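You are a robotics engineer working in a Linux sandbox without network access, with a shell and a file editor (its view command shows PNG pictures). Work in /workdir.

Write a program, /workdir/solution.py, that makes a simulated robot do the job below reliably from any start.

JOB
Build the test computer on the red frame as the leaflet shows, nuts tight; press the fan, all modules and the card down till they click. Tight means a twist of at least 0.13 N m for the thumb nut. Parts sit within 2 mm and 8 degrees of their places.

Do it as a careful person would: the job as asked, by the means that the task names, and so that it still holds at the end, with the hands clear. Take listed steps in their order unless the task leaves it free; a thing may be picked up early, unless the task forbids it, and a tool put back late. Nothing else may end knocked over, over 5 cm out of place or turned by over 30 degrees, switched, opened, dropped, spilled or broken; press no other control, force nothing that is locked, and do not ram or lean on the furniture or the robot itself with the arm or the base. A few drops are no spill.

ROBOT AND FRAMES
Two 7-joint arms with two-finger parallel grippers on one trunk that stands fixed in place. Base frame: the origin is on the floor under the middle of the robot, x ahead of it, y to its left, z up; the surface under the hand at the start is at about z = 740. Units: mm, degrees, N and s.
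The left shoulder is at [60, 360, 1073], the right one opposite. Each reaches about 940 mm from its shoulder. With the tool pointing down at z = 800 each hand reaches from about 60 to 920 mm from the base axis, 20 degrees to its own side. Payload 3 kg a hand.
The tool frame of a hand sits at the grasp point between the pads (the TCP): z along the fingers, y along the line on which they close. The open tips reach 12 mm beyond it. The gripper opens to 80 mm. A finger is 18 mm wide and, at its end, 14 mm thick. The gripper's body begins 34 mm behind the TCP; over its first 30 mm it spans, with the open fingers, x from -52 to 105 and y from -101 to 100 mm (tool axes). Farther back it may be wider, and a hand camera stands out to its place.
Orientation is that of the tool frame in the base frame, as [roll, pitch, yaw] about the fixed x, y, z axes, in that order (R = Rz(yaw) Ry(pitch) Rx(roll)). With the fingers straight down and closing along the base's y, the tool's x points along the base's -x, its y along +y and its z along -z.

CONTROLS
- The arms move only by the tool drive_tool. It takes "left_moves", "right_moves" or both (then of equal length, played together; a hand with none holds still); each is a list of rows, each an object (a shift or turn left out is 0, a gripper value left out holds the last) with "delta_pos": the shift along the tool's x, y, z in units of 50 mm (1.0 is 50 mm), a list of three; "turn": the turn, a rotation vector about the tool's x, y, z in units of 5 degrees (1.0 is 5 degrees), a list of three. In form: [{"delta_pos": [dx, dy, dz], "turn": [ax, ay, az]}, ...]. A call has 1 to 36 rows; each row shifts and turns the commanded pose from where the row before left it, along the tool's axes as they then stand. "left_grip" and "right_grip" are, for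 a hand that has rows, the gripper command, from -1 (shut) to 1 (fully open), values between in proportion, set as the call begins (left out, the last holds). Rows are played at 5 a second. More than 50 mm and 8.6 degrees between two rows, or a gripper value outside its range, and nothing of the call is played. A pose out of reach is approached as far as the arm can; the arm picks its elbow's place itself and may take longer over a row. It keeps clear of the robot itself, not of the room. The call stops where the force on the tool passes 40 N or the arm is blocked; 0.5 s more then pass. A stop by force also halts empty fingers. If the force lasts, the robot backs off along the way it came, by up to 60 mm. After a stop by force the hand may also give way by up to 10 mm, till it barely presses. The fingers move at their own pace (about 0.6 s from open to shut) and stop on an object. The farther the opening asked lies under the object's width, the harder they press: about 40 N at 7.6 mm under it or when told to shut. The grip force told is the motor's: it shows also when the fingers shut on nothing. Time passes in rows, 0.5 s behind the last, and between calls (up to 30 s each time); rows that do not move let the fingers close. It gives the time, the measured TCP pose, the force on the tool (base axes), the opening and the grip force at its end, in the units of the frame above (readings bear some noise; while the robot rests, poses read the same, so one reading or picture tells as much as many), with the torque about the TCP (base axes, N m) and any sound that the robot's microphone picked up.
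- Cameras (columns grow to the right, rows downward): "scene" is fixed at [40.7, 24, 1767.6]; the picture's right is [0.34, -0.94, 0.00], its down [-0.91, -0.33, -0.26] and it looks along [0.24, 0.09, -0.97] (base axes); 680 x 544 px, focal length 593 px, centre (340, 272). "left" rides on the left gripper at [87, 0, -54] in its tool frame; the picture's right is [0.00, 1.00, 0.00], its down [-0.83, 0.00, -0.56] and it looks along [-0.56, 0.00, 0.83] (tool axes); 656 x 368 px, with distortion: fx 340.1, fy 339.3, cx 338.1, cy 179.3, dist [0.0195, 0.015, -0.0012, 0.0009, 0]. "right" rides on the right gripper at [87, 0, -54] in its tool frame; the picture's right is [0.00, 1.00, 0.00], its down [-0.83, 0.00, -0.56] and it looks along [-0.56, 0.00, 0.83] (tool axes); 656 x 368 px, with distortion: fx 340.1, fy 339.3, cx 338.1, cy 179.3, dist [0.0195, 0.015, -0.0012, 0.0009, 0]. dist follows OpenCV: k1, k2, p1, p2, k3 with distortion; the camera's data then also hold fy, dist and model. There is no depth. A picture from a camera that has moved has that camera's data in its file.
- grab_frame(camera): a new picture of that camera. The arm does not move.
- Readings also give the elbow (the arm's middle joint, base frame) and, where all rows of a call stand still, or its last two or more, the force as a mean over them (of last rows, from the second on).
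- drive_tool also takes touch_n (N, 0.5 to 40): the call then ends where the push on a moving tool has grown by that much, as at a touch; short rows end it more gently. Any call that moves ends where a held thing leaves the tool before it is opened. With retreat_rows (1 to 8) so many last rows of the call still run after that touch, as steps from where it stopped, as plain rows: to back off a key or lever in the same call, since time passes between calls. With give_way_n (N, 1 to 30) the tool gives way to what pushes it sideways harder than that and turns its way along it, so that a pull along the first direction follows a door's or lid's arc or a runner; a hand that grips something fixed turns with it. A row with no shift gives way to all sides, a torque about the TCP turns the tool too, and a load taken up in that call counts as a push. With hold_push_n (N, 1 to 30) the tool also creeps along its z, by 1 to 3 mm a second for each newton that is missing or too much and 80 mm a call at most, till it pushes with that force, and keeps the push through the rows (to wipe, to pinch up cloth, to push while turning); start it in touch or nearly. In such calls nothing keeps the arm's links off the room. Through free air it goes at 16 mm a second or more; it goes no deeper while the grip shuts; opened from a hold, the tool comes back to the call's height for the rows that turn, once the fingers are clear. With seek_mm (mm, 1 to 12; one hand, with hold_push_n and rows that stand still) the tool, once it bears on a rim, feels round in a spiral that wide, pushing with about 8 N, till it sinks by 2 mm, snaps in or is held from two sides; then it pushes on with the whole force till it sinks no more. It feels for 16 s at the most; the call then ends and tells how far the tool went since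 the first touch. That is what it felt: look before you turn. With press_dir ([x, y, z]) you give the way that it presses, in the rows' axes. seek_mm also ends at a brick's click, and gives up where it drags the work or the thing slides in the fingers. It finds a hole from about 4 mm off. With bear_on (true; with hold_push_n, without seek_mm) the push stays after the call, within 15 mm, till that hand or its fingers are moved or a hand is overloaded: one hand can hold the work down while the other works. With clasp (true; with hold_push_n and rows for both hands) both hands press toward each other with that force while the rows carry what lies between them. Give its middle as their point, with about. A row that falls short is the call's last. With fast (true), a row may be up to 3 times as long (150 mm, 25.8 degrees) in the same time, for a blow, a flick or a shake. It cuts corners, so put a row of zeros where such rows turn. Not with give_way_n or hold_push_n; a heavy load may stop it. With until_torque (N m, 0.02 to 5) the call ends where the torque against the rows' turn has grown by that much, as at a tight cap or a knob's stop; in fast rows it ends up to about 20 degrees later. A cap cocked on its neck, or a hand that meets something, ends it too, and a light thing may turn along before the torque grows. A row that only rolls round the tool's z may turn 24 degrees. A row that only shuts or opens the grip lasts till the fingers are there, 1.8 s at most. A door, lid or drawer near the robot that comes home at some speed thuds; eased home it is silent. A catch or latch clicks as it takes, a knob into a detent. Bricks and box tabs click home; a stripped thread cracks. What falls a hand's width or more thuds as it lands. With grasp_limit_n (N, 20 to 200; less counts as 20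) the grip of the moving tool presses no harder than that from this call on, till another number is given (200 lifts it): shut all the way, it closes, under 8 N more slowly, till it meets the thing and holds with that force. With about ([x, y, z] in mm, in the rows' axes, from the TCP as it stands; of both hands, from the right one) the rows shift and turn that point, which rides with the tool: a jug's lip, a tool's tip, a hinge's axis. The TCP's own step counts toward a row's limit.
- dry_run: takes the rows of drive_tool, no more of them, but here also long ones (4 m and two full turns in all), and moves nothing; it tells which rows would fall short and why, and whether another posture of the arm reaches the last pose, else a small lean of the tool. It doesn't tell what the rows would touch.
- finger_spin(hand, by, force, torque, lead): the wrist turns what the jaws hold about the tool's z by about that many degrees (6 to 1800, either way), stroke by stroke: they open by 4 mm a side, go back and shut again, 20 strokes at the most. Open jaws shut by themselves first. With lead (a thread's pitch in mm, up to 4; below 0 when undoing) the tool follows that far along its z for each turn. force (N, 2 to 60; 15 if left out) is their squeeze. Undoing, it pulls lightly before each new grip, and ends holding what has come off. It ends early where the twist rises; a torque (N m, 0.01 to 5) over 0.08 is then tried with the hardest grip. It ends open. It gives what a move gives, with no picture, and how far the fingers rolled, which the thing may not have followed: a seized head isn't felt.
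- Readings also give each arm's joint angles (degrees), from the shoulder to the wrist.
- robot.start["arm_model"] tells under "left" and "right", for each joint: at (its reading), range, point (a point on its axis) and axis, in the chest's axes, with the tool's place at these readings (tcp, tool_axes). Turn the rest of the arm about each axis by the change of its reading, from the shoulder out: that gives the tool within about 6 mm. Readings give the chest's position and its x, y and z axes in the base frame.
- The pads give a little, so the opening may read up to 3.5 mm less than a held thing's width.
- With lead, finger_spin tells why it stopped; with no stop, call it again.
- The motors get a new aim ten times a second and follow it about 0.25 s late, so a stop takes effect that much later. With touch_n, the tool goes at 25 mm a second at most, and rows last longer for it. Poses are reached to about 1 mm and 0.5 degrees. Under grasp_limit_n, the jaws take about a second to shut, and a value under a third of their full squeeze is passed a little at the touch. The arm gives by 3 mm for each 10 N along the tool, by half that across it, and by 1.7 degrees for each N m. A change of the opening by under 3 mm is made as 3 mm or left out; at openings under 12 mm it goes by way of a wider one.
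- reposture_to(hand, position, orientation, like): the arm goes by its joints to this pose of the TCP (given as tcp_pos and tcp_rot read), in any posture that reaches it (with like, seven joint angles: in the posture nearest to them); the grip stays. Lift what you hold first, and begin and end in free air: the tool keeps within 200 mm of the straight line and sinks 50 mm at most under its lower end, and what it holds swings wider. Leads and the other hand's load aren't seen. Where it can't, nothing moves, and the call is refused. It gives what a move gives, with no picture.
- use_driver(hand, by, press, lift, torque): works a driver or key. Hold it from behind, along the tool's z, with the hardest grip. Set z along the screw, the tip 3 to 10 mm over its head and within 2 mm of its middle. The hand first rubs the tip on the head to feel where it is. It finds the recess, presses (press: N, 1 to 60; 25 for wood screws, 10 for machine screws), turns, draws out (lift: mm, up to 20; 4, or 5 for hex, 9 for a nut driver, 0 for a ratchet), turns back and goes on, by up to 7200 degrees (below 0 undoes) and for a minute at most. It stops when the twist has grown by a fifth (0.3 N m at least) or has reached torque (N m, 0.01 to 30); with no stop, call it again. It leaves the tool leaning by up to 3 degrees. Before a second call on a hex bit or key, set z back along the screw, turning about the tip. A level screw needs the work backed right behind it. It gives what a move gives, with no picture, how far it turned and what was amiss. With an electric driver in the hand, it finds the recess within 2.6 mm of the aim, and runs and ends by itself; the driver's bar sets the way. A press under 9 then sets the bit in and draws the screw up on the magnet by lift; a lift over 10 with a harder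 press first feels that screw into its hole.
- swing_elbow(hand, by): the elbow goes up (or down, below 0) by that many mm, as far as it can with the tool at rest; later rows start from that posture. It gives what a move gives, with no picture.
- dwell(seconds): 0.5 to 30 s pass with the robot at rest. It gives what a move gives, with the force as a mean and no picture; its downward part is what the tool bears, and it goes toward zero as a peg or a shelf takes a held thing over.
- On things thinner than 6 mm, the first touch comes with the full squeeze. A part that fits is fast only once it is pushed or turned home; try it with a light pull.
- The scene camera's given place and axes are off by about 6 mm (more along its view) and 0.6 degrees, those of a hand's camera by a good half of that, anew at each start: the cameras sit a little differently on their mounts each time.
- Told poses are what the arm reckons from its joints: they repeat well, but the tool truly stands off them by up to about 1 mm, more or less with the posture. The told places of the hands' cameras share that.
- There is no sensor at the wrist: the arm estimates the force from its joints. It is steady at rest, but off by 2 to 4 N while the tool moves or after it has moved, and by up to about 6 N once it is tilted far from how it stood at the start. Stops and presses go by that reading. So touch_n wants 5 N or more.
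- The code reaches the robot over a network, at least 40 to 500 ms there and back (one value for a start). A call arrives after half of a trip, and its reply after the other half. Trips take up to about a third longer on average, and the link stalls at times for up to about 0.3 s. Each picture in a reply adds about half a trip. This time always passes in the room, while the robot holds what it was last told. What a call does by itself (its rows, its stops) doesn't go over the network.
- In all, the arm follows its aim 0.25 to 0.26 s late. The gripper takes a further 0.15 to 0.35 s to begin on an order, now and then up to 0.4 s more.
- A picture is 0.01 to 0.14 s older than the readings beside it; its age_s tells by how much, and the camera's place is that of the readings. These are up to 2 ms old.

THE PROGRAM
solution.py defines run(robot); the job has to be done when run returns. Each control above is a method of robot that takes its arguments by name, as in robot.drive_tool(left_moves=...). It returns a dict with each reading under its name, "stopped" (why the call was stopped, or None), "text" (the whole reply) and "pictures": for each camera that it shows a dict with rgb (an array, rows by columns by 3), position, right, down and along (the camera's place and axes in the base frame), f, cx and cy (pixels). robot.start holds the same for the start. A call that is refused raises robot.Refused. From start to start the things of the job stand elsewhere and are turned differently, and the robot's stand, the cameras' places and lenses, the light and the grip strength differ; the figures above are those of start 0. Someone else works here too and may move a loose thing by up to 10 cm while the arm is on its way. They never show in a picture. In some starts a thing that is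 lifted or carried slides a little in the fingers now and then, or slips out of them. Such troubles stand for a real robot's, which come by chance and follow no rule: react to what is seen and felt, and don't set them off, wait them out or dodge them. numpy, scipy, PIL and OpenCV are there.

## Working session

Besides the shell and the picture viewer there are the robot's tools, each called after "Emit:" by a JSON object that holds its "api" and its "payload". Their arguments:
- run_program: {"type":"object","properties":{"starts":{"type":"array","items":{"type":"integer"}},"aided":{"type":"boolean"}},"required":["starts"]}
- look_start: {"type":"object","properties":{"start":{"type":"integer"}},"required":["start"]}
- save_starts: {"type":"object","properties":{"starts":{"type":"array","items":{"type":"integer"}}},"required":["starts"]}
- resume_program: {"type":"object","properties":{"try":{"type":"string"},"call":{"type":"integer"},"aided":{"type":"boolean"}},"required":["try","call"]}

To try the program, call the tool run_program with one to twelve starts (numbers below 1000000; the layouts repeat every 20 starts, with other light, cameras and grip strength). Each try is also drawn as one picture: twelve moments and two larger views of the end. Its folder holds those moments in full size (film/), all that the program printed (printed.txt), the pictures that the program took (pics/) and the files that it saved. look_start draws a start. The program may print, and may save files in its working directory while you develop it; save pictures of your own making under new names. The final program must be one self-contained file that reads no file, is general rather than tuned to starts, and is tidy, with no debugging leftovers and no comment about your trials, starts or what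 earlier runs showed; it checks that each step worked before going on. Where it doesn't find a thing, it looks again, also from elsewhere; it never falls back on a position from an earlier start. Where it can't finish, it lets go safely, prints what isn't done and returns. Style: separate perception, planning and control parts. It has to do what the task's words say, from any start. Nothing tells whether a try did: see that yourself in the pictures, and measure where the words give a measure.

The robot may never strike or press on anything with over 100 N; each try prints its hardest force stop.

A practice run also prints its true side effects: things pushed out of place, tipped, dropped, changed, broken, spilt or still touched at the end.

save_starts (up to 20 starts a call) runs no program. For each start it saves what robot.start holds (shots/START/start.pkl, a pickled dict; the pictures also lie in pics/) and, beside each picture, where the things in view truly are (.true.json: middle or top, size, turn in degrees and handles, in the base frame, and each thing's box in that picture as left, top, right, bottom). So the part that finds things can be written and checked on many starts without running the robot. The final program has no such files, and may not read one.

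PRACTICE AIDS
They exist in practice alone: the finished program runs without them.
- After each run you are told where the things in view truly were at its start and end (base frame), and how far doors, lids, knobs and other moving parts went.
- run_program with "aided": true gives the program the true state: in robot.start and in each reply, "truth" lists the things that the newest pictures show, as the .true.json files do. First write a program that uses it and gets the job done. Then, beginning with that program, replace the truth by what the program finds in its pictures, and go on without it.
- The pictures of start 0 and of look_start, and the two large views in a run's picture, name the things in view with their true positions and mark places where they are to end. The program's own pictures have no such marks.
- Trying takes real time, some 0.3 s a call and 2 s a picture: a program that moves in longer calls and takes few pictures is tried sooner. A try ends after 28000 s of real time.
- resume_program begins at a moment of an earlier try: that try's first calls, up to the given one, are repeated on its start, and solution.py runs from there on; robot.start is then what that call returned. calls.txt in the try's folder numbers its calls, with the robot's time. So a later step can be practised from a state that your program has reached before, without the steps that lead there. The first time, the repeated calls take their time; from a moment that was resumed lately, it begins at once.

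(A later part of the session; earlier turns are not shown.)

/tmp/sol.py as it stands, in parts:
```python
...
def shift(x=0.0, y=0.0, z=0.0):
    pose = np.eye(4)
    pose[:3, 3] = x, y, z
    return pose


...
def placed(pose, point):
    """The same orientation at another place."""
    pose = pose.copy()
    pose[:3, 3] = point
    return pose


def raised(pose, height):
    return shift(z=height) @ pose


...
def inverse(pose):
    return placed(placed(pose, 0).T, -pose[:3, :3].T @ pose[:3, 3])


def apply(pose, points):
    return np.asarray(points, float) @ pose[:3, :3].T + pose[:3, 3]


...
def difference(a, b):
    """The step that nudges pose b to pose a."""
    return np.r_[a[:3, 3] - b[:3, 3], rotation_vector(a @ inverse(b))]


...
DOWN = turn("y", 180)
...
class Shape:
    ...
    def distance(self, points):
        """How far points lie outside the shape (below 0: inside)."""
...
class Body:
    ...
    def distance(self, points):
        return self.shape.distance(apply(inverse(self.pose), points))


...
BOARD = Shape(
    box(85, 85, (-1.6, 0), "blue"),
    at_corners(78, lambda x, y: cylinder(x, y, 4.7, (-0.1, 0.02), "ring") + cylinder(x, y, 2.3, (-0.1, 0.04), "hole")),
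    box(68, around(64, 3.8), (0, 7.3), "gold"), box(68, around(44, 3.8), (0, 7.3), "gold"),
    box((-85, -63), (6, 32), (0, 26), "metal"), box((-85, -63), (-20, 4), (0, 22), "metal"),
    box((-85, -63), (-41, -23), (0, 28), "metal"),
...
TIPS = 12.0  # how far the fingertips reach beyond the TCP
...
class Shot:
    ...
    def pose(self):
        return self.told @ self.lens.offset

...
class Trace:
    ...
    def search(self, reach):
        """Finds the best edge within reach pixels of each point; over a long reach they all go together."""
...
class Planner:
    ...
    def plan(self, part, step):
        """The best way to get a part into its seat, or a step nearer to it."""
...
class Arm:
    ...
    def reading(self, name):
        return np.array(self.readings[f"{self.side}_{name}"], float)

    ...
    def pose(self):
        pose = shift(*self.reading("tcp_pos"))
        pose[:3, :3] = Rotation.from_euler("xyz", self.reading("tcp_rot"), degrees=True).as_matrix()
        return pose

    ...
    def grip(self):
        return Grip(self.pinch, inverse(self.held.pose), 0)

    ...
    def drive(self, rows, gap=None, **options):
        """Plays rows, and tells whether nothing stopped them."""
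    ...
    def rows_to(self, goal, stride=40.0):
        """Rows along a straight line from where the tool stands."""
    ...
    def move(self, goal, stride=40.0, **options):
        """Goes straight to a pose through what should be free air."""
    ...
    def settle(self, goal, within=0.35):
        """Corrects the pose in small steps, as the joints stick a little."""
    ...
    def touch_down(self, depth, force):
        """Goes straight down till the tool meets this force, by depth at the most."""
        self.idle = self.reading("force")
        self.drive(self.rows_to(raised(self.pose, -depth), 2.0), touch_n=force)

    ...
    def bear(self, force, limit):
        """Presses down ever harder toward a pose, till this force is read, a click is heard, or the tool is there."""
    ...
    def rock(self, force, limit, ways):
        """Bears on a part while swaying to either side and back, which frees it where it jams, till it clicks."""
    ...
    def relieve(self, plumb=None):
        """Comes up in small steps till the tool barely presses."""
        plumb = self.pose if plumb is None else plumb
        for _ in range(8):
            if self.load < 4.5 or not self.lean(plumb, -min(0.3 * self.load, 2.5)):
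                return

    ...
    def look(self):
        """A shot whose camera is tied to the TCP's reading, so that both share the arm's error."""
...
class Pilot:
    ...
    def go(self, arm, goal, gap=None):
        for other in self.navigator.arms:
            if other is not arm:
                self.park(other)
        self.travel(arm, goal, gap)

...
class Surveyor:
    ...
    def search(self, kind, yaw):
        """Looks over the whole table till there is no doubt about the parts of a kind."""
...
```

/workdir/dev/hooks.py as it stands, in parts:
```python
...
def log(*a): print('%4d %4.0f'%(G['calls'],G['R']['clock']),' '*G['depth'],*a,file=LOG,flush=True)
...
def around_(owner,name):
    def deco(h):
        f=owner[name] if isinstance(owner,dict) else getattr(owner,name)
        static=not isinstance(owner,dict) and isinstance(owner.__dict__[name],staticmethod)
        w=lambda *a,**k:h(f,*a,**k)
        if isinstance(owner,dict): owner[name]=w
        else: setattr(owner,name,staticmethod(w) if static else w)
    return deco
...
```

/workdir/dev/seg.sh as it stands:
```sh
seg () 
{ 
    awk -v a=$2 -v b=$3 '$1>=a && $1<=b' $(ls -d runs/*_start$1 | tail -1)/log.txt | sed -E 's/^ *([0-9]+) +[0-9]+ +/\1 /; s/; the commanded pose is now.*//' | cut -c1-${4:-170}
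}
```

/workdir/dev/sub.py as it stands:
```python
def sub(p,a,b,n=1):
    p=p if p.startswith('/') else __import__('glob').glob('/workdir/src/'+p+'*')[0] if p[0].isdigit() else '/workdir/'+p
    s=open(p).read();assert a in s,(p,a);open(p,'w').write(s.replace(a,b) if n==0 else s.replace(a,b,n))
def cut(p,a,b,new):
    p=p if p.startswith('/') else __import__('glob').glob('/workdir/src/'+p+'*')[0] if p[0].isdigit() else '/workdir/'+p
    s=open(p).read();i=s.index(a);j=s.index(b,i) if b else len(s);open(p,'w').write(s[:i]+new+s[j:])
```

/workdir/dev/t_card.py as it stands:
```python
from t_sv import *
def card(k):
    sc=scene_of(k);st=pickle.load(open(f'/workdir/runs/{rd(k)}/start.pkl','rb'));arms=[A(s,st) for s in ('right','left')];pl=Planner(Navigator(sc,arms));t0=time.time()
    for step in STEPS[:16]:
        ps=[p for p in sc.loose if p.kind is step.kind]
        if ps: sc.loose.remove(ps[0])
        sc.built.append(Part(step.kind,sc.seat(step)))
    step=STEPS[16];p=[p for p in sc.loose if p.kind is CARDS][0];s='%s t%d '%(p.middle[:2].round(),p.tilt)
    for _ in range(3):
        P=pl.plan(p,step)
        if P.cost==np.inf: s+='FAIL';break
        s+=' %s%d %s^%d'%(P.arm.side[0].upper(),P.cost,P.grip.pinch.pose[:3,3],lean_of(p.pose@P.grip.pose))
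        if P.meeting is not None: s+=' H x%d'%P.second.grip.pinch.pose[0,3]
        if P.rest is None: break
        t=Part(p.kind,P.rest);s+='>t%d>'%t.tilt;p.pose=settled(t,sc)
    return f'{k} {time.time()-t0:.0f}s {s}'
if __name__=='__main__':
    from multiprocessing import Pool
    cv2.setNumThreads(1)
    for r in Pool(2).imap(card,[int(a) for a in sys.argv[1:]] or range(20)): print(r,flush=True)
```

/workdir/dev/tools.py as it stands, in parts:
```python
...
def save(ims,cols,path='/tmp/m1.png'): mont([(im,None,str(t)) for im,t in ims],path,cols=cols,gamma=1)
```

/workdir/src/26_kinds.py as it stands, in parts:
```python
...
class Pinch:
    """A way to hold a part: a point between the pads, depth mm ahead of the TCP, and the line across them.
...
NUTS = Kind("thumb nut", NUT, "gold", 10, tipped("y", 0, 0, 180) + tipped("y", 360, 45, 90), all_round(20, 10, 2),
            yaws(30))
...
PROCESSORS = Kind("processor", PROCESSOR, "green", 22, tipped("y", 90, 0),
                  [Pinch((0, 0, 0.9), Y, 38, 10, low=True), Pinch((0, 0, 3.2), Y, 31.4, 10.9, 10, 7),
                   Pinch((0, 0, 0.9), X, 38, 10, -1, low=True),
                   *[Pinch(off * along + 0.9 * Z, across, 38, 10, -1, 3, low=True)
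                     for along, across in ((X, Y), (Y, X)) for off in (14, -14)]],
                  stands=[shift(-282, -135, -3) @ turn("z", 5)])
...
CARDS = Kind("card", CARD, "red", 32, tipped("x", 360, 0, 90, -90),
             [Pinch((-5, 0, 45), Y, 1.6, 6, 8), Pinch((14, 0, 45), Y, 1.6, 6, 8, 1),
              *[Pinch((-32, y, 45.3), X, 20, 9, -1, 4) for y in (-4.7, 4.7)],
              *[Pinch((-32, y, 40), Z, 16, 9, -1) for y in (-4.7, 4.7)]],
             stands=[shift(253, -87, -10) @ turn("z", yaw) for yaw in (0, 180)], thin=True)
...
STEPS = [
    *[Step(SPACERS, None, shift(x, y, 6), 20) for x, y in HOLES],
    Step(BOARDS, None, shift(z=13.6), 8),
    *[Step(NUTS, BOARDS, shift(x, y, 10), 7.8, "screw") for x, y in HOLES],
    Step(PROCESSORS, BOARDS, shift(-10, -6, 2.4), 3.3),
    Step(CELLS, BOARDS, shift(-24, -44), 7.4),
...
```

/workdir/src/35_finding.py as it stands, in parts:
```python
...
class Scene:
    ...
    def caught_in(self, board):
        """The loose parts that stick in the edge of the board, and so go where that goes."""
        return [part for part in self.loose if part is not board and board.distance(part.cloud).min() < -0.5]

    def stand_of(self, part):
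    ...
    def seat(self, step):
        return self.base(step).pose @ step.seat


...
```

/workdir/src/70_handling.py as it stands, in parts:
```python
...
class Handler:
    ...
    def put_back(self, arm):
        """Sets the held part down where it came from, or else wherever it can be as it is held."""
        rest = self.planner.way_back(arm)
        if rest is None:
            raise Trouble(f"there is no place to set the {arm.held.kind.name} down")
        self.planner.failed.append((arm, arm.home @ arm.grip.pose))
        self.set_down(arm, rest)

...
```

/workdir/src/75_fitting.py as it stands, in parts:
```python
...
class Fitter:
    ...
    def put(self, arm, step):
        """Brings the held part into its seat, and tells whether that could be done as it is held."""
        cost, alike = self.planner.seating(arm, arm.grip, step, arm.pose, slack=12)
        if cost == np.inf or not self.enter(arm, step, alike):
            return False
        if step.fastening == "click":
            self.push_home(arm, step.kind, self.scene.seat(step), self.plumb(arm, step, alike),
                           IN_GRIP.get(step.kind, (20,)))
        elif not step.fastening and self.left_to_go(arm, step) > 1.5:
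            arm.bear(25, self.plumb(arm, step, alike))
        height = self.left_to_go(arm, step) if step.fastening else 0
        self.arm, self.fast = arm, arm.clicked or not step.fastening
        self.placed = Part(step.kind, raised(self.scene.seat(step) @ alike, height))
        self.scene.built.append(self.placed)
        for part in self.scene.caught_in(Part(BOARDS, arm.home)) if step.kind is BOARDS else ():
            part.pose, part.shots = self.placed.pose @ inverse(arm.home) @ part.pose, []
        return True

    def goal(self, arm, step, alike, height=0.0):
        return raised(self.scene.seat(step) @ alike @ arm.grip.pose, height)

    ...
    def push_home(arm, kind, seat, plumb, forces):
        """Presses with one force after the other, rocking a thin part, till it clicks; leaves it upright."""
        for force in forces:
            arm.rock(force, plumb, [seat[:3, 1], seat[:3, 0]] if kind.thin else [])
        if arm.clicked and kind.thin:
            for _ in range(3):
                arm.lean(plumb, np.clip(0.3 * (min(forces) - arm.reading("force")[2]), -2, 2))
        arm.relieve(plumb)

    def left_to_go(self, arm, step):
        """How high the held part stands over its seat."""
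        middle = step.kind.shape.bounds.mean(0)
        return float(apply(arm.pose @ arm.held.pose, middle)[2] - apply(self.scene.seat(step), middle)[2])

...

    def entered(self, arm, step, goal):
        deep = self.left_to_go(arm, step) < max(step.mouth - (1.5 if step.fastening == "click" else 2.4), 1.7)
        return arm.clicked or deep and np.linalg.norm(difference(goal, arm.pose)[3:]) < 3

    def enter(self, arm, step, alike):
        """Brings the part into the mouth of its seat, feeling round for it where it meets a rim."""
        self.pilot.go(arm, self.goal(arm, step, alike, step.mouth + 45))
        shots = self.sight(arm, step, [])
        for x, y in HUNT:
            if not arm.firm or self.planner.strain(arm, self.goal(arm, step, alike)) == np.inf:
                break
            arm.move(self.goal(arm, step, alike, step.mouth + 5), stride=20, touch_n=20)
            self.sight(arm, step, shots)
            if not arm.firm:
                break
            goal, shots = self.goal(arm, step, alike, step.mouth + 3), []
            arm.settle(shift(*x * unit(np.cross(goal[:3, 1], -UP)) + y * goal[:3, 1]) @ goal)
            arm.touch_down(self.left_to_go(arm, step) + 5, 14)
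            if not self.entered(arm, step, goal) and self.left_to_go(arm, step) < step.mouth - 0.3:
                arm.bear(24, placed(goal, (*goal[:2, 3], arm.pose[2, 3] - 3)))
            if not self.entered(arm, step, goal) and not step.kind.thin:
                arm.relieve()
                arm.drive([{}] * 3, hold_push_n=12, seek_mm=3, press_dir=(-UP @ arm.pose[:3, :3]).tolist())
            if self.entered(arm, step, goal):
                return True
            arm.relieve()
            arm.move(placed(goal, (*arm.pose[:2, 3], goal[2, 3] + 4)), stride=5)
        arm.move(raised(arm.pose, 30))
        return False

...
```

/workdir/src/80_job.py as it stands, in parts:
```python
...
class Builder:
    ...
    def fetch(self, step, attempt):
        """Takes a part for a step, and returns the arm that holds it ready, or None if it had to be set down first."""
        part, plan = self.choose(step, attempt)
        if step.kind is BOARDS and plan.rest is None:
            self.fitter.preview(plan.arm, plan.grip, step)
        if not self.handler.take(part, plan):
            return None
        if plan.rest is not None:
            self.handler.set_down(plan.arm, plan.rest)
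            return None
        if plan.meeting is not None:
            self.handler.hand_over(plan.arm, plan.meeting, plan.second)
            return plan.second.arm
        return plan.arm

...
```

```bash
cd /workdir; . dev/seg.sh; seg 205 105 200 190 | head -60
```

```text
107 base frame 0.76 [-0.2 -0.3 -0.1 -0. ] total [-0.  -1.2  0.1 -0. ]
107 sits True 0.76 [ 0.5 -0.2  0.7] t0.6 TRUE[0.9 1.1 0.2] t0 y-154.0
107 === step 4 board real 273
109 base frame 0.80 [ 0.6  0.2  0.5 -0. ] total [ 0.5 -1.   0.7 -0. ]
111 base frame 0.64 [ 0.2 -0.  -0.1 -0.1] total [ 0.7 -1.   0.6 -0.1]
111 take board [484.  387.3 771.6] t0 left cost 0.4 lean 0 open 55  
115 reloc board 0.64 [-0.1  0.1 -0.1 -0.1  0.1  0. ] t1 TRUE[-0.9  0.5  0.4] t1 y-14.0
117 reloc board 0.43 [-0.  -0.   0.1 -0.  -0.   0. ] t1 TRUE[-0.9  0.5  0.3] t1 y-14.0
122 closed gap 41.5 [-0.1 -0.1  0.3] F [-0.2  0.1 -0.9]
127 held 0.52 [-0.1  0.2 -0.6  0.  -0.2 -0.2] [-9.  10.2 13.2] 
129 held 0.51 [ 0.   0.  -0.   0.  -0.1  0. ] [-9.  10.2 13.2] 
131 touch_down 1 left 10.6 (0.3 -0.3|-0.4 0.2 0.04)  -> left 8.0 (0.2 -0.4|0.0 0.2 0.14) F[-1.2 -0.4 -0.6] gap 41.5
132 ! drive_tool ['the left tool went since the first touch: [-0.3, 0.2, -7.5]', 'stopped in row 3 (left hand): it sank and bears again, or is held from two sides
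132 after seek True left -0.0 (-0.2 -0.2|-0.2 -0.1 0.24) F[ 0.4 -0.2 -1.4] gap 41.5
136 base frame 0.62 [-0.5 -0.4 -0.1 -0.1] total [ 0.1 -1.4  0.5 -0.2]
136 sits True 0.60 [ 0.4 -0.1 -0. ] t0.2 TRUE[0.6 0.4 0. ] t0 y-90.0
136 === step 9 processor real 334
136 take processor [526.  221.4 768.7] t1 left cost 13.5 lean 8 open 51 rest 
140 reloc processor 0.72 [ 0.2 -0.1  1.9 -1.1 -0.6 -0.9] t2 TRUE[-0.2  1.6 -0.6] t2 y-162.0
142 reloc processor 0.61 [ 0.2 -0.2  0.1 -1.3 -0.4  0. ] t3 TRUE[-0.3  1.7 -0.7] t2 y-162.0
146 closed gap 36.0 [-0.3  0.1 -2. ] F [-0.2  2.1  0.7]
147 start [521.2 236.5 777.7] [-0.2  2.1  0.7] [-0.1  0.1 -0.1] gap 36.0 [([526.0, 127.0, 785.0], -90.0, 0), ([525.0, 223.0, 770.0], -162.0, 3)]
149 pull [521.3 237.8 777.4] [ 0.7 -2.3 -0.1] [-0.   0.2 -0.1] gap 36.0 [([526.0, 128.0, 785.0], -90.0, 0), ([525.0, 224.0, 770.0], -162.0, 3)]
151 pull [521.3 238.  777.4] [ 1.  -7.6  0. ] [-0.   0.2 -0.1] gap 36.0 [([526.0, 129.0, 785.0], -90.0, 0), ([525.0, 224.0, 770.0], -162.0, 3)]
153 pull [520.9 240.9 777.4] [-0.6 -9.2 -0.4] [-0.   0.1 -0.1] gap 36.0 [([526.0, 131.0, 785.0], -90.0, 0), ([525.0, 227.0, 770.0], -162.0, 3)]
155 pull [520.8 243.6 777.8] [-1.5 -9.2  1. ] [ 0.1  0.  -0.2] gap 36.0 [([526.0, 134.0, 785.0], -90.0, 0), ([525.0, 230.0, 771.0], -162.0, 3)]
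157 pull [521.3 246.6 778. ] [-1.  -6.7  0.7] [ 0.1 -0.2 -0.1] gap 36.0 [([527.0, 137.0, 785.0], -90.0, 0), ([525.0, 233.0, 770.0], -162.0, 2)]
159 pull [521.3 249.3 777.7] [ 0.1 -6.1  0.9] [ 0.1 -0.1 -0.2] gap 36.0 [([527.0, 140.0, 785.0], -90.0, 0), ([526.0, 235.0, 770.0], -162.0, 2)]
161 pull [520.8 251.  777.5] [-1.8 -7.4  0.5] [ 0.  -0.2 -0.1] gap 36.0 [([527.0, 141.0, 785.0], -90.0, 0), ([525.0, 237.0, 770.0], -162.0, 2)]
163 pull [521.2 253.2 777.9] [-0.5 -7.9  0.5] [-0.  -0.1 -0.1] gap 36.0 [([527.0, 144.0, 785.0], -90.0, 0), ([526.0, 240.0, 770.0], -162.0, 2)]
165 yaw [523.1 257.7 778. ] [ 2.7 -1.1  0.2] [ 0.1 -0.1  0.6] gap 36.2 [([521.0, 147.0, 786.0], -93.0, 1), ([526.0, 243.0, 771.0], -166.0, 2)]
167 yaw [519.9 256.4 777.7] [-2.6 -0.3  0.6] [ 0.   0.1 -0.8] gap 37.7 [([522.0, 147.0, 785.0], -92.0, 0), ([524.0, 243.0, 770.0], -164.0, 3)]
169 yaw [522.3 257.5 777.8] [ 2.8  2.5 -1.1] [-0.1  0.1  0.8] gap 36.5 [([522.0, 147.0, 785.0], -93.0, 0), ([526.0, 243.0, 771.0], -166.0, 2)]
171 yaw [519.5 256.3 777.8] [-3.6  2.5 -0.9] [ 0.2 -0.1 -1. ] gap 37.7 [([522.0, 147.0, 785.0], -92.0, 0), ([524.0, 242.0, 770.0], -164.0, 3)]
173 yaw [520.8 256.  778.1] [-3.  -0.5 -0.5] [ 0.   0.1 -0.2] gap 36.2 [([523.0, 146.0, 785.0], -92.0, 0), ([525.0, 242.0, 770.0], -164.0, 2)]
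175 pitch [520.6 255.9 778.6] [-1.3 -0.5  1.4] [-0.2  0.3 -0.4] gap 36.2 [([522.0, 147.0, 785.0], -92.0, 0), ([525.0, 243.0, 771.0], -163.0, 2)]
176 REFUSED drive_tool row 1 steps farther than a row can; nothing moved
176 TROUBLE Refusal drive_tool was refused: row 1 steps farther than a row can; nothing moved
177 SEEK 0.42 0.08 [0. 0. 0. 0. 0. 0.]
177 held 0.42 [ 0.   0.1  0.   0.1 -0.8 -0. ] [-14.    0.1  12.3] 
177 EXAMINE firm True
177 examined False True False
181 SEEK 0.29 0.08 [ 6.1  0.1  0.6  0.  13.9  0. ]
181 held 0.29 [ 6.3  0.1  0.7  0.1 13.3  0. ] [-7.7  0.2 13. ] 
183 touch_down 1 left 1.8 (6.5 86.3|-2.1 -2.2 -71.87)  -> left -7.9 (6.1 86.1|-2.3 -2.3 -71.81) F[-1.4  6.7 -0.2] gap 35.4
189 take processor [526.5 222.6 796. ] t0 left cost 8.5 lean 22 open 51  
192 reloc processor 0.76 [   1.6   -3.2  -34.8   -4.7   -1.9 -177.1] t3 TRUE[-0.3  0.6  0.7] t5 y-159.0
192 take processor [528.3 219.4 761.3] t3 left cost 16.0 lean 8 open 51 rest 
196 reloc processor 0.64 [ 0.   0.   0.3  0.4  0.7 -0.2] t3 TRUE[-0.3  0.5  0.5] t5 y-159.0
198 reloc processor 0.51 [-0.  -0.   0.  -0.2  0.2  0. ] t4 TRUE[-0.4  0.5  0.4] t5 y-159.0
```

```bash
cd /workdir; . dev/seg.sh; seg 200 375 540 170 | head -90; echo; seg 206 312 362 150
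```

```text
375 base board 0.63 [-0.3  1.  -0.1  0.1] total [0.4 1.3 0.4 0.2]
375 sits True 0.65 [ 0.1 -0.1 -0.6] t1.9 TRUE[ 0.1 -0.7  0.7] t0 y-90.0
375 === step 16 card real 1453
375 take card [ 365.8 -140.1  752.4] t91 left cost 19.6 lean 5 open 33  handover
379 reloc card 0.65 [ 0.8  0.3 -0.9  2.7  0.7 -0.4] t88 
381 reloc card 0.49 [ 0.  -0.2  0.5 -0.4  0.2  0.1] t89 
384 closed gap 18.7 [ 0.2 -0.2 -0.7] F [-1.5  0.   0.5]
389 held 0.60 [-0.2  0.1  0.  -0.2  0.4  0.2] [44.9 32.1 12.6] 
398 closed gap 0.7 [ 0.1  0.2 -0. ] F [-0.5  1.4  0.9]
406 held 0.71 [ 0.2 -0.1  0.   0.  -0.2  0.1] [-7.7 -0.1 52.4] ends True
406 base board 0.69 [ 0.4 -0.6  0.3 -0. ] total [0.9 0.7 0.7 0.2]
408 held 0.74 [ 0.3 -0.   0.   0.   0.1  0. ] [-7.5 -0.1 52.4] ends True
408 base board 0.63 [-0.1  0.1  0.   0. ] total [0.8 0.7 0.7 0.2]
412 touch_down 1 left 9.8 (0.1 -0.2|0.1 -0.2 -0.21)  -> left 7.2 (0.9 0.2|0.3 -0.2 -0.21) F[0.8 0.7 1.6] gap 0.7
414 held 0.66 [-0.1 -0.   0.   0.   0.  -0. ] [-7.6 -0.1 52.4] ends True
414 base board 0.41 [ 0.6 -0.2  1.9  0.3] total [1.4 0.5 2.6 0.5]
417 touch_down 1 left 9.7 (-0.7 0.0|-0.2 -0.1 -0.05)  -> left 4.9 (-0.5 0.9|0.4 -0.1 -0.05) F[0.7 1.7 1.7] gap 0.7
423 bear 6 left 3.7 (0.1 -0.2|-0.0 -0.1 0.05) F[-1.  -0.7 19.8] gap 0.7
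428 bear 3 left 2.7 (-0.6 -1.0|0.2 0.2 -0.11) F[ 1.9 -1.5 21.2] gap 0.7
434 bear 2 left 1.9 (0.4 -1.5|-0.0 -0.1 0.25) F[ 0.6 -5.3 27.6] gap 0.7
440 bear 2 left 1.6 (0.3 -1.2|0.2 -0.1 -0.15) F[-0.1 -1.8 26.9] gap 0.7
445 bear 3 left 0.8 (0.4 -1.4|-0.0 -0.1 -0.15) F[ -0.2 -14.   34.9] gap 0.7
446 ! drive_tool ['stopped in row 8 (right hand): the force on the tool passed its limit at 41 N (the readings are from after the stop); the commande']
454 bear 8 left -0.1 (1.7 -1.9|-0.2 -0.1 0.05) F[ -3.3 -10.9  33.9] gap 1.0
457 bear 2 left -0.3 (-0.3 -1.7|0.2 -0.4 -0.09) F[  2.4 -10.3  33.8] gap 1.0
460 ! drive_tool ['stopped in row 17 (right hand): the force on the tool passed its limit at 42 N (the readings are from after the stop); the command']
467 bear 7 left -0.9 (1.4 -1.4|0.1 -0.1 -0.05) F[-2.7 -3.5 33.2] gap 1.0
470 bear 2 left -0.8 (1.0 -1.4|0.3 0.0 0.07) F[-1.4  1.8 33.4] gap 0.7
478 PUSH card grip (20, 27, 34) no 61 left -0.7 (-0.4 -0.1|-0.3 0.2 -0.11) F[ 1.1 -8.9  2.6] gap 0.7
485 base board 0.61 [-0.1  3.3 -1.9 -0.8] total [ 1.3  3.8  0.7 -0.4]
485 sits False 0.34 [-0.8 -1.1  1.8] t2.7 
489 base board 0.62 [-0.3 -0.  -0.3  0.1] total [ 1.   3.7  0.4 -0.3]
489 sits False 0.75 [ 0.2 -2.3  3.5] t3.6 
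491 base board 0.71 [ 0.3  0.2  0.3 -0.1] total [ 1.2  3.9  0.7 -0.3]
491 sits False 0.50 [ 0.3 -0.3  3.1] t1.2 
491 TROUBLE Lost the card does not sit in its seat
497 stock - [] +  n 18
497 take card [354.6 195.2 802.2] t5 left cost 0.9 lean 13 open 14  
499 reloc card 0.71 [-1.  -0.2 -0.3 -0.6  1.1 -0.1] t5 
501 reloc card 0.59 [ 0.8  0.2  0.   0.  -0.9 -0. ] t5 
503 closed gap 0.7 [ 0.6  0.1 -0.1] F [-1.4  0.2  1.6]
504 start [355.3 197.5 827.1] [-1.4  0.2  1.6] [-0.1 -0.2 -0.1] gap 0.7 [([427.0, 182.0, 785.0], -90.0, 0), ([291.0, 461.0, 757.0], -85.0, 0)]
506 pull [355.2 197.8 827.4] [-2.  -6.4  1.4] [-0.2 -0.2 -0. ] gap 0.7 [([427.0, 182.0, 785.0], -90.0, 0), ([291.0, 461.0, 757.0], -85.0, 0)]
508 pull [355.5 199.2 827.6] [-2.  -7.2  1.1] [-0.2 -0.1 -0.1] gap 0.7 [([427.0, 183.0, 786.0], -91.0, 0), ([291.0, 461.0, 757.0], -85.0, 0)]
510 pull [355.5 201.3 827.9] [-1.4 -9.5 -0.8] [-0.2 -0.1 -0.2] gap 0.7 [([427.0, 184.0, 786.0], -91.0, 1), ([291.0, 461.0, 757.0], -85.0, 0)]
512 pull [355.3 204.2 828.1] [-2.  -9.7 -0.5] [-0.2 -0.3 -0.3] gap 1.0 [([427.0, 186.0, 786.0], -92.0, 1), ([291.0, 461.0, 757.0], -85.0, 0)]
514 pull [355.2 205.8 828.3] [ -1.4 -10.4   0. ] [-0.3 -0.2 -0.4] gap 1.0 [([427.0, 187.0, 786.0], -92.0, 1), ([291.0, 461.0, 757.0], -85.0, 0)]
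516 pull [355.  208.1 828.2] [ -0.7 -10.1  -0.1] [-0.4 -0.1 -0.5] gap 1.0 [([426.0, 189.0, 786.0], -92.0, 1), ([291.0, 461.0, 757.0], -85.0, 0)]
518 pull [355.2 210.4 828.2] [ -0.7 -10.6  -0.2] [-0.3 -0.2 -0.5] gap 1.0 [([426.0, 191.0, 786.0], -92.0, 1), ([291.0, 461.0, 757.0], -85.0, 0)]
520 pull [355.3 212.7 828.4] [ -0.9 -11.7  -0.4] [-0.3 -0.1 -0.5] gap 1.0 [([426.0, 193.0, 786.0], -93.0, 1), ([291.0, 461.0, 757.0], -85.0, 0)]
522 yaw [355.8 215.5 828.5] [-0.5 -5.   0. ] [-0.1 -0.2  0.6] gap 1.0 [([425.0, 194.0, 787.0], -94.0, 1), ([291.0, 461.0, 757.0], -85.0, 0)]
524 yaw [355.  215.5 828.2] [-0.9 -5.1  1. ] [-0.2 -0.  -0.7] gap 3.4 [([425.0, 195.0, 786.0], -94.0, 1), ([291.0, 461.0, 757.0], -85.0, 0)]
526 yaw [355.5 215.5 828.1] [ 0.1 -7.7  0.2] [ 0.3 -0.2  0.5] gap 1.0 [([425.0, 194.0, 786.0], -94.0, 1), ([291.0, 461.0, 757.0], -85.0, 0)]
528 yaw [354.9 215.5 827.9] [-1.6 -3.4  1.5] [-0.   0.  -0.7] gap 3.4 [([425.0, 194.0, 786.0], -94.0, 1), ([291.0, 461.0, 757.0], -85.0, 0)]
530 yaw [354.9 215.6 827.8] [-2.5 -3.4  1.5] [-0.  -0.  -0.7] gap 1.2 [([425.0, 194.0, 786.0], -94.0, 1), ([291.0, 461.0, 757.0], -85.0, 0)]
532 pitch [354.5 214.4 827.6] [-2.4 -4.3 -0.1] [-0.5 -0.1 -0.7] gap 1.2 [([425.0, 195.0, 785.0], -94.0, 0), ([291.0, 461.0, 757.0], -85.0, 0)]
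533 REFUSED drive_tool row 1 steps farther than a row can; nothing moved
533 TROUBLE Refusal drive_tool was refused: row 1 steps farther than a row can; nothing moved
534 held 0.26 [ 0.2  0.1  0.   0.3 -0.6  0.3] [-10.7   0.1  49.8] ends True
536 held 0.38 [-0.2 -0.2  0.  -0.3  0.2 -0.3] [-10.9  -0.   49.9] ends True
536 base board 0.06 [-0.3 -0.5 -0.2 -0.3] total [ 0.9  3.3  0.5 -0.6]
536 TROUBLE Astray the computer is not where it was
537 held 0.41 [-0.2 -0.   0.   0.  -0.1 -0.1] [-11.1  -0.   49.9] ends True

318 held 0.58 [0.4 0.  0.1 0.  0.2 0. ] [-10.5   0.   50.1] ends True
318 base board 0.69 [ 0.1  0.1  0.3 -0. ] total [-1.3 -1.8  0.3  0.3]
320 held 0.63 [-0.2  0.   0.1  0.  -0.1  0. ] [-10.7   0.   50.2] ends True
320 base board 0.61 [-0.  -0.   0.1  0. ] total [-1.4 -1.8  0.4  0.3]
324 touch_down 1 left 9.7 (0.1 -0.0|-0.1 0.0 0.14)  -> left 6.7 (0.7 -0.6|-0.2 0.1 0.15) F[-1.   2.1  0.6] gap 0.8
326 held 0.65 [-0.1 -0.  -0.  -0.  -0.1 -0. ] [-10.8   0.   50.2] ends True
326 base board 0.42 [0.6 0.3 2.9 0.3] total [-0.8 -1.5  3.3  0.5]
329 touch_down 1 left 9.7 (0.8 -0.2|0.2 0.2 -0.19)  -> left 3.6 (0.8 -0.4|0.1 0.2 -0.19) F[-1.8  1.1  0.9] gap 0.8
333 bear 4 left 3.1 (0.9 -0.4|-0.3 -0.1 -0.03) F[-0.3  2.1 19.9] gap 0.8
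336 bear 1 left 2.7 (-0.5 -0.1|-0.3 -0.1 0.07) F[ 2.1  2.6 20.2] gap 0.8
343 bear 3 left 2.4 (0.3 0.2|-0.0 -0.0 0.08) F[ 0.3  4.5 27.7] gap 0.8
349 bear 1 left 2.0 (0.4 0.4|-0.2 -0.1 -0.03) F[ 1.   0.5 27.7] gap 0.8
351 ! drive_tool ['heard: snap']
351 bear 1 left -1.6 (-0.2 0.3|0.1 -0.1 0.07) F[ 2.6  2.1 25.1] gap 0.8
357 PUSH card grip (20, 27, 34) clicked 28 left -1.5 (-0.8 0.7|0.2 0.4 0.13) F[0.6 1.3 3.2] gap 0.8
361 base board 0.67 [-0.4 -0.2 -2.4 -0.4] total [-1.2 -1.7  0.9  0.2]
361 sits True 0.58 [ 0.1 -0.2  0.6] t0.4 
```

```bash
cd /workdir; python3 - <<'E'
from PIL import Image
fs=['041_start200/d0408_b_board','041_start200/d0414_b_board','041_start206/d0320_b_board','041_start206/d0326_b_board']
ims=[Image.open(f'/workdir/runs/{f}.jpg') for f in fs]
M=Image.new('RGB',(1600,900))
for i,im in enumerate(ims): M.paste(im,(i%2*800,i//2*450))
M.save('/tmp/m1.png')
E
sed -n '/^def fit/,/^def /p' src/30_vision.py
```

```text
def fit(body, shots, freedom, others=(), reaches=(8, 4, 2, 2), axes=None):
    """Moves a body till its edges lie on those in the shots, and returns their agreement.

    freedom tells how far it may be off (three shifts, three turns), in the base's axes or in those of axes.
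    """
    basis = np.kron(np.eye(2), np.eye(3) if axes is None else axes[:3, :3].T)
    prior = basis.T @ np.diag(1 / np.maximum(freedom, 1e-3) ** 2) @ basis
    start, traces = body.pose, []
    for reach in reaches:
        traces = [Trace(shot, body, [*others, *shot.riders]) for shot in shots]
        for trace in traces:
            trace.search(reach)
        for scale in (reach, reach / 2, max(reach / 3, 0.8)):
            matrix, vector = prior.copy(), prior @ difference(start, body.pose)
            for trace in traces:
                errors, slope, points = trace.errors()
                rows = levers(slope, points, body.pose[:3, 3])
                weighted = rows.T * robust_weights(trace, errors, scale)
                matrix += weighted @ rows
                vector += weighted @ errors
            body.pose = nudged(body.pose, np.linalg.solve(matrix, vector))
    return agreement(traces)


def calibrate(lens, shots, level):
```

View /tmp/m1.png

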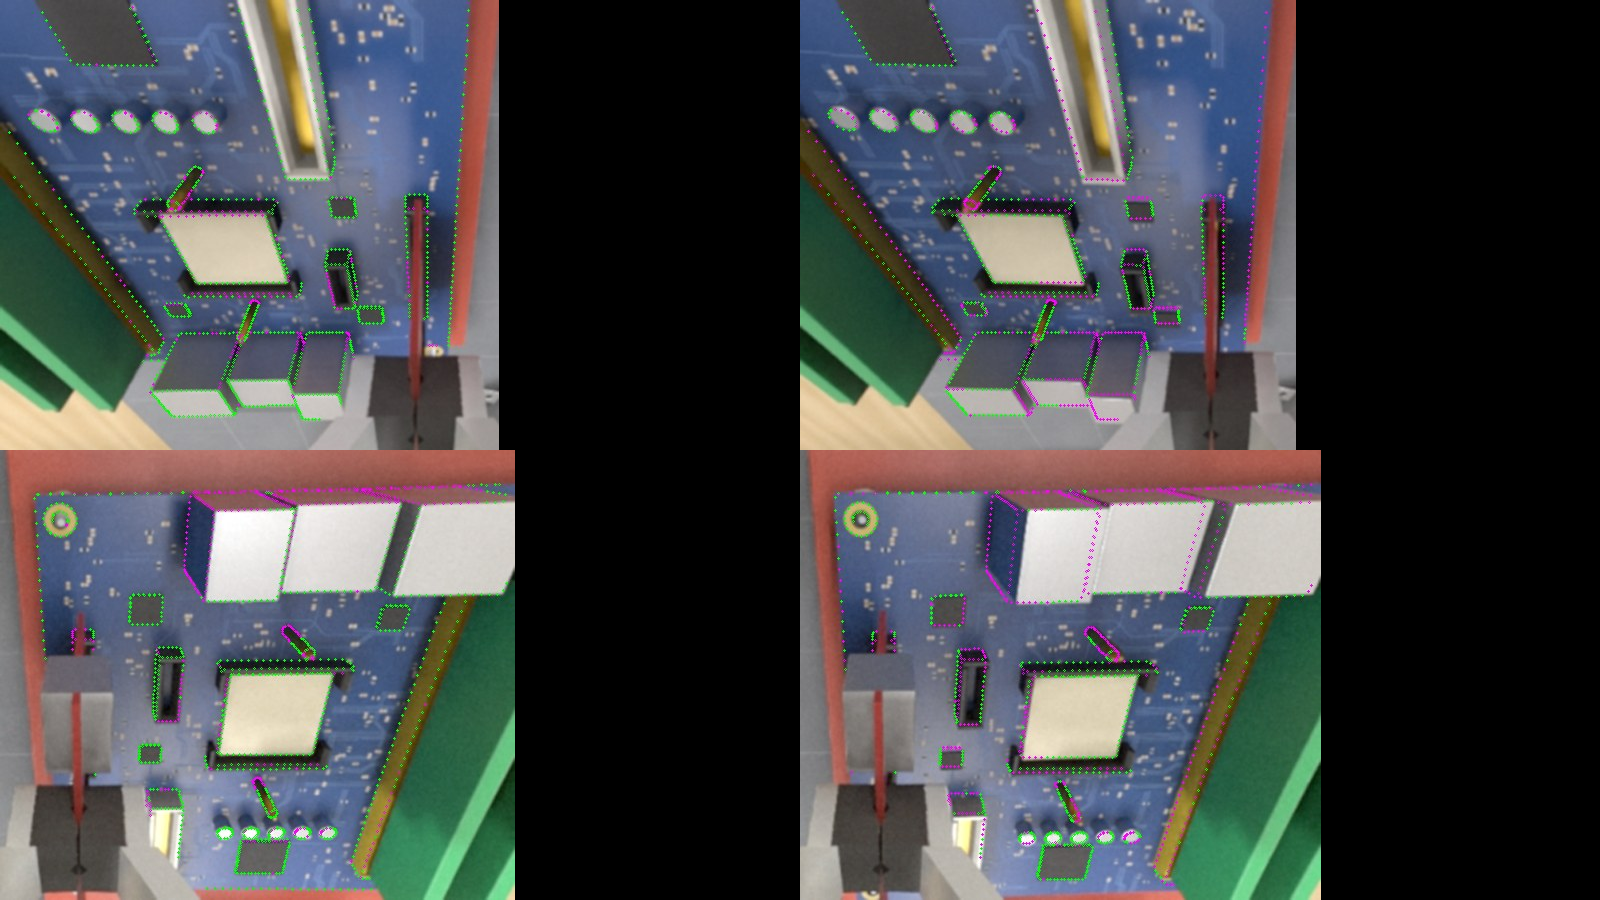

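```bash
cd /workdir; cat > /tmp/st.py <<'E'
import glob,re,collections
out=collections.defaultdict(list)
for f in sorted(glob.glob('/workdir/runs/0[34]*/log.txt')):
    step=None;cur=[]
    for l in list(open(f))+['0 0 === step 99 end real']:
        m=re.search(r'=== step (\d+) (.*) real',l)
        if m:
            if step and cur: out[step].append(f.split('/')[3][1:3]+'_'+f.split('start')[1][:3].strip('/')+':'+''.join(cur))
            step=m.group(2);cur=[];continue
        m=re.search(r'touch_down 1 left ([-\d.]+) .*-> left ([-\d.]+)',l)
        if m and float(m.group(1))>3: cur.append(' T'+m.group(2))
        m=re.search(r'bear \d+ left ([-\d.]+)',l)
        if m and len(cur)<7: cur.append('>'+m.group(1))
        if 'snap' in l: cur.append('*')
for k in ('card','memory module','power module','drive','clock cell','processor','heat sink'): print(k,' | '.join(out[k])[:1900],'\n')
E
python3 /tmp/st.py
```

```text
card 31_122: T4.8>0.4*>-0.4 | 31_126: T6.9*>-1.1 | 31_133:* T6.1 | 32_129: T4.7*>0.7 | 34_120: T7.2 T5.7>3.3 T5.1>3.9>1.5* | 35_141: T4.1>2.0* | 35_148: T4.3>4.1* | 35_154: T4.0>2.6* | 36_200: T3.8>2.9 | 36_201: T5.0*>0.1 | 36_202: T4.5*>0.2 | 36_203: T5.3*>1.5 | 36_204: T4.8>4.2* | 36_206: T5.5>5.4 T5.8>5.5 T5.2>5.2 T5.5 T6.0 T5.5 | 36_207: T6.0>3.0* | 37_201: T4.7>3.3>0.3>-0.4>-0.6>-0.5* | 37_203: T5.5>1.8*>0.4 | 37_206: T6.0>2.5*>1.2 | 37_207: T7.4 T4.5>3.5>1.5>-2.3>-2.4>-2.2 | 41_200: T7.2 T4.9>3.7>2.7>1.9>1.6>0.8 | 41_203: T5.9*>1.6 | 41_206: T6.7 T3.6>3.1>2.7>2.4>2.0* 

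memory module 31_122: T5.5>2.0>0.4* | 31_122: T2.4*>-0.8 | 31_126: T4.7>0.9>0.9>0.5*>1.5 | 31_126: T5.0>4.1>2.0>1.8>1.5>0.9>0.7* | 31_133: T5.8>2.8>1.1>1.0>0.8>2.1* | 31_133: T5.5>2.7>0.5>0.4>0.4>2.3>2.1* | 32_127: T3.5>3.2 | 32_129: T4.2>2.2* | 32_129: T4.2>3.7* | 34_120: T3.6>3.4* | 34_120: T3.4>3.1* | 35_141: T3.3>1.1* | 35_148: T9.8 T10.2 T10.1 T10.0 T10.1 T9.1 T9.1 T9.5 T9.5 T9.5 T12.2 T10.9 T10.5 T10.4 T10.3 | 35_154: T4.8>1.9* | 36_200: T6.1 T3.3>2.4* | 36_200: T5.1>2.6* | 36_201: T3.6>2.3* | 36_201: T4.3>4.1* | 36_202: T4.6>1.9* | 36_202: T5.2>3.5* | 36_203: T3.9>4.1* | 36_203: T5.2*>0.7 | 36_204: T4.4>2.6* | 36_204: T3.9>2.0* | 36_206: T4.4>4.2* | 36_206: T3.9>2.4* | 36_207: T4.4>2.0* | 36_207: T4.4>3.6* | 37_201: T3.6>1.3* | 37_201: T4.6>3.9>1.2>0.6>0.2>-0.1* | 37_203: T4.3>3.6 | 37_203: T4.7*>0.6 | 37_206: T3.8>3.2 | 37_206: T5.3>2.3>-1.8>-2.2>-2.6* | 37_207: T3.2>2.7>2.4>0.8>0.7>0.5* | 37_207: T5.4>2.1>2.0* | 41_200: T4.1>1.6>0.7* | 41_200: T5.6>5.1 T4.3>2.0>1.7>1.3* | 41_203: T4.7>3.3>1.8* | 41_203: T4.6>1.5* | 41_206: T4.0>3.6>3.1>2.1>1.7* | 41_206: T4.3>3.8>3.5>3.3>2.9* 

power module 31_122: T4.2*>2.4 | 31_126: T6.4*>1.7 | 32_129: T4.2*>0.5 | 34_120: T4.2*>0.4 | 35_141: T5.4*>1.0 | 35_148: T1.2* | 35_154: T2.1*>-0.3 | 36_201: T6.0*>-0.1 | 36_202: T6.6*>-0.0 | 36_203: T3.8*>-0.1 | 36_204: T3.7*>0.4 | 36_207: T3.4*>-0.6 

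drive 31_122: T0.9 | 31_126: T1.0 | 31_133: T1.1 | 32_129: T0.6 | 34_120: T0.8 | 36_200: T1.2 | 36_201: T0.5 | 36_202: T1.1 | 36_203: T0.3 | 36_204: T0.6 | 36_206: T1.0 | 36_207: T0.9 

clock cell 31_122: T0.3 | 31_126: T-0.2 | 31_133: T-0.2 | 32_127: T0.3 | 32_129: T-0.2 | 34_120: T0.2 | 35_148: T-0.1 | 35_154: T0.4 | 36_200: T0.0 | 36_201: T0.1 | 36_202: T-0.2 | 36_203: T-0.0 | 36_204: T1.2 | 36_206: T0.1 | 36_207: T-0.1 

processor 31_122: T0.1 | 31_126: T0.0 | 31_133: T-0.7 | 32_127: T0.1 | 32_129: T-1.1 | 35_141: T-0.7 | 35_154: T-0.7 | 36_200: T2.2>1.8 T1.5>1.4 | 36_201: T-0.1 | 36_202: T0.4 | 36_203: T0.2 | 36_204: T-0.0 | 36_206: T-0.1 | 36_207: T-0.6 

heat sink 31_122: T-0.5 | 31_126: T-0.1 | 31_133: T-0.4 | 32_127: T-0.5 | 32_129: T-0.6 | 35_141: T-0.1 | 35_148: T-1.3 | 35_154: T-0.7 | 36_200: T0.5 | 36_201: T-0.8 | 36_202: T-0.4 | 36_203: T-0.3 | 36_204: T-0.5 | 36_206: T-0.4 | 36_207: T-0.9 
```

```bash
cd /workdir; cat > dev/e.py <<'E'
from sub import *
cut('26','             [Pinch((-5, 0, 45), Y, 1.6, 6, 8)','              *[Pinch((-32, y, 45.3)','''             [*[Pinch((x, 0, 45), Y, 1.6, 6, 8, x / 2) for x in (0, 5, 10, 14)],
''')
E
dev/py dev/e.py; timeout 570 dev/py dev/t_card.py; cat src/27_hand.py
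```

```text
0 5s [ 366. -140.] t91  L12 [-32.    4.7  40. ]^32 H x0
1 8s [ 365. -195.] t80  L15 [-32.    4.7  40. ]^32 H x0
2 45s [ 274. -263.] t70  R27 [-32.    4.7  40. ]^41>t90> L13 [-32.    4.7  40. ]^37 H x0
3 4s [ 235. -159.] t93  R13 [-32.    4.7  40. ]^37 H x0
4 9s [ 375. -151.] t74  L13 [-32.    4.7  40. ]^34 H x0
5 25s [ 659. -141.] t87  R25 [-32.    4.7  45.3]^2 H x14
6 3s [ 469. -312.] t91  R12 [-32.    4.7  40. ]^32 H x0
7 5s [267. -25.] t91  L12 [-32.    4.7  40. ]^23 H x0
8 7s [ 307. -172.] t85  R13 [-32.    4.7  40. ]^30 H x0
9 7s [535. -80.] t122  R20 [-32.   -4.7  45.3]^2 H x10
10 5s [ 543. -349.] t93  R16 [-32.    4.7  40. ]^21 H x5
11 6s [ 552. -217.] t87  R21 [-32.    4.7  45.3]^24 H x10
12 3s [ 224. -259.] t97  R13 [-32.    4.7  40. ]^28 H x0
13 0s [ 390. -275.] t1  R0 [ 0.  0. 45.]^1
14 7s [ 542. -249.] t94  L15 [-32.    4.7  40. ]^40 H x0
15 0s [ 340. -124.] t1  L0 [ 0.  0. 45.]^1
16 0s [ 339. -125.] t3  L0 [ 0.  0. 45.]^3
17 31s [ 204. -207.] t79  R26 [-32.    4.7  40. ]^36>t90> R15 [-32.    4.7  40. ]^37 H x0
18 5s [ 664. -231.] t92  R22 [-32.    4.7  45.3]^7 H x10
19 3s [ 285. -415.] t79  R13 [-32.    4.7  40. ]^40 H x0
# The hand, in the tool's axes.
WIDEST = 80.0
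TIPS = 12.0  # how far the fingertips reach beyond the TCP


def on_finger(side, gap, pieces):
    return [solid for x, across, *rest in pieces
            for solid in box(x, sorted(side * (gap / 2 + y) for y in across), *rest)]


@functools.lru_cache(64)
def fingers(gap):
    slices = [(9, 14, (3, TIPS)), (9.5, 14.5, (-4, 3)), (10, 18, (-10, -4)), (10.5, 22, (-18, -10)), (10.5, 26, (-34, -18))]
    return Shape(*[on_finger(side, gap, [(x, (0, y), z, "black", False) for x, y, z in slices]) for side in (-1, 1)])


@functools.lru_cache(64)
def finger_cloud(gap):
    return fingers(gap).surface(3.5)


# The gripper's body, the camera on its bracket, and the wrist.
PALM = Shape(*[box(x, y, z, "white", False) for x, y, z in [
    (17, 101, (-44, -34)), (30, 101, (-100, -44)), ((-52, -30), 20, (-78, -38)), ((30, 80), 14, (-100, -60)),
    ((86, 104), 16, (-85, -44)), ((74, 114), 16, (-85, -58)), (50, 50, (-260, -100)), ((-72, 0), (-78, 0), (-165, -115))]])
PALM_CLOUD = PALM.surface(7.0)

# The sides of the open fingertips that the hand's camera sees.
FINGER_FACES = [Shape(on_finger(side, WIDEST, [
    ((8.98, 9), (1.5, 9.2), (-4, 9.3), "black", True), ((8.98, 9), (9.2, 14.3), (-4, 9.3), "white", True),
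    ((8.98, 9), (-2, 1.5), (-7, 9.3), "black", False), ((8.98, 9), (1.5, 9.2), (-7, -4), "black", False),
    ((8.98, 9), (9.2, 14.3), (-7, -4), "white", False)])) for side in (-1, 1)]
```

```bash
cd /workdir; cat > dev/e.py <<'E'
from sub import *
sub('26','8, x / 2) for x in (0, 5, 10, 14)]','8, cost) for x, cost in ((0, 0), (5, 1.5), (10, 4), (14, 4.5))]')
sub('35','''        return [part for part in self.loose if part is not board and board.distance(part.cloud).min() < -0.5]
''','''        return [part for part in self.loose if board.distance(part.cloud).min() < -0.5
                and np.abs(apply(inverse(board.pose), part.middle)[:2]).max() > BOARD.bounds[1, 0]]
''')
sub('80','''            return plan.second.arm
''','''            if plan.second.grip.pinch.cost <= 3:
                return plan.second.arm
            self.handler.put_back(plan.second.arm)
            return None
''')
sub('80','''or None if it had to be set down first."""''','''or None if it had to be set down first.

        A part that the other hand could only take far off its middle is stood in its holder, to be taken anew.
        """''')
sub('75','''        height = self.left_to_go(arm, step) if step.fastening else 0
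''','''        height = {"screw": self.left_to_go(arm, step), "click": 0 if arm.clicked else 2.8, None: 0}[step.fastening]
''')
sub('75','''[seat[:3, 1], seat[:3, 0]] if kind.thin else [])''','''[seat[:3, 1], seat[:3, 0]][:1 if arm.held else 2] if kind.thin else [])''')
cut('75','    def entered(self','    def enter(self','''    def entered(self, arm, step, goal):
        """Whether the part is in the mouth of its seat; the card's slot is so snug that the card stops right there."""
        depth = -1.0 if step.kind is CARDS else 1.5 if step.fastening == "click" else 2.4
        deep = self.left_to_go(arm, step) < max(step.mouth - depth, 1.7)
        return arm.clicked or deep and np.linalg.norm(difference(goal, arm.pose)[3:]) < 3

''')
sub('75','''            if not self.entered(arm, step, goal) and self.left_to_go(arm, step) < step.mouth - 0.3:
                arm.bear(24, placed(goal, (*goal[:2, 3], arm.pose[2, 3] - 3)))
''','''            if not self.entered(arm, step, goal) and self.left_to_go(arm, step) < step.mouth - 0.3:
                ways = [goal[:3, 1]] if step.kind.thin else []
                arm.rock(20 if ways else 24, placed(goal, (*goal[:2, 3], arm.pose[2, 3] - 3)), ways)
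''')
E
dev/py dev/e.py; cat > dev/x_out.py <<'E'
def free(s,part):
    arm=s.arms[1];board=s.scene.landmark
    def tr(tag):
        arm.look();log(tag,arm.pose[:3,3],arm.reading('force'),[(t['centre'],t['yaw'],t['tilt']) for t in G['R']['truth'] if t['name'] in ('processor','blue main board')])
    for x in (-96,-108):
        top=board.pose@shift(x,-2,0.8+TIPS)@DOWN
        s.pilot.go(arm,raised(top,50),0);tr('over %d'%x);s.pilot.go(arm,raised(top,8),0);arm.settle(raised(top,6));arm.touch_down(12,8);tr('td')
        for force in (15,25,36):
            arm.bear(force,raised(top,-9));tr('bear')
        for th in (7,11,15):
            if arm.pose[2,3]<top[2,3]-6: break
            arm.drive(arm.rows_to(raised(arm.pose,-th))+[{}]);tr('thrust');arm.bear(36,raised(top,-9));tr('bear')
        arm.relieve();arm.move(raised(arm.pose,45));tr('up')
    raise SystemExit
@around_(Builder,'do')
def _(f,s,step):
    c=s.scene.caught_in(s.scene.landmark) if s.scene.landmark is not s.scene.frame else []
    if step.kind is PROCESSORS and c: free(s,c[0])
    if (step.kind in (PROCESSORS,NUTS) or step is STEPS[14]) and not c: return
    return f(s,step)
E
dev/mk SKIP=5,7,10,11,12,13,15,17 EXTRA=dev/x_out.py
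```

```text
(no output)
```

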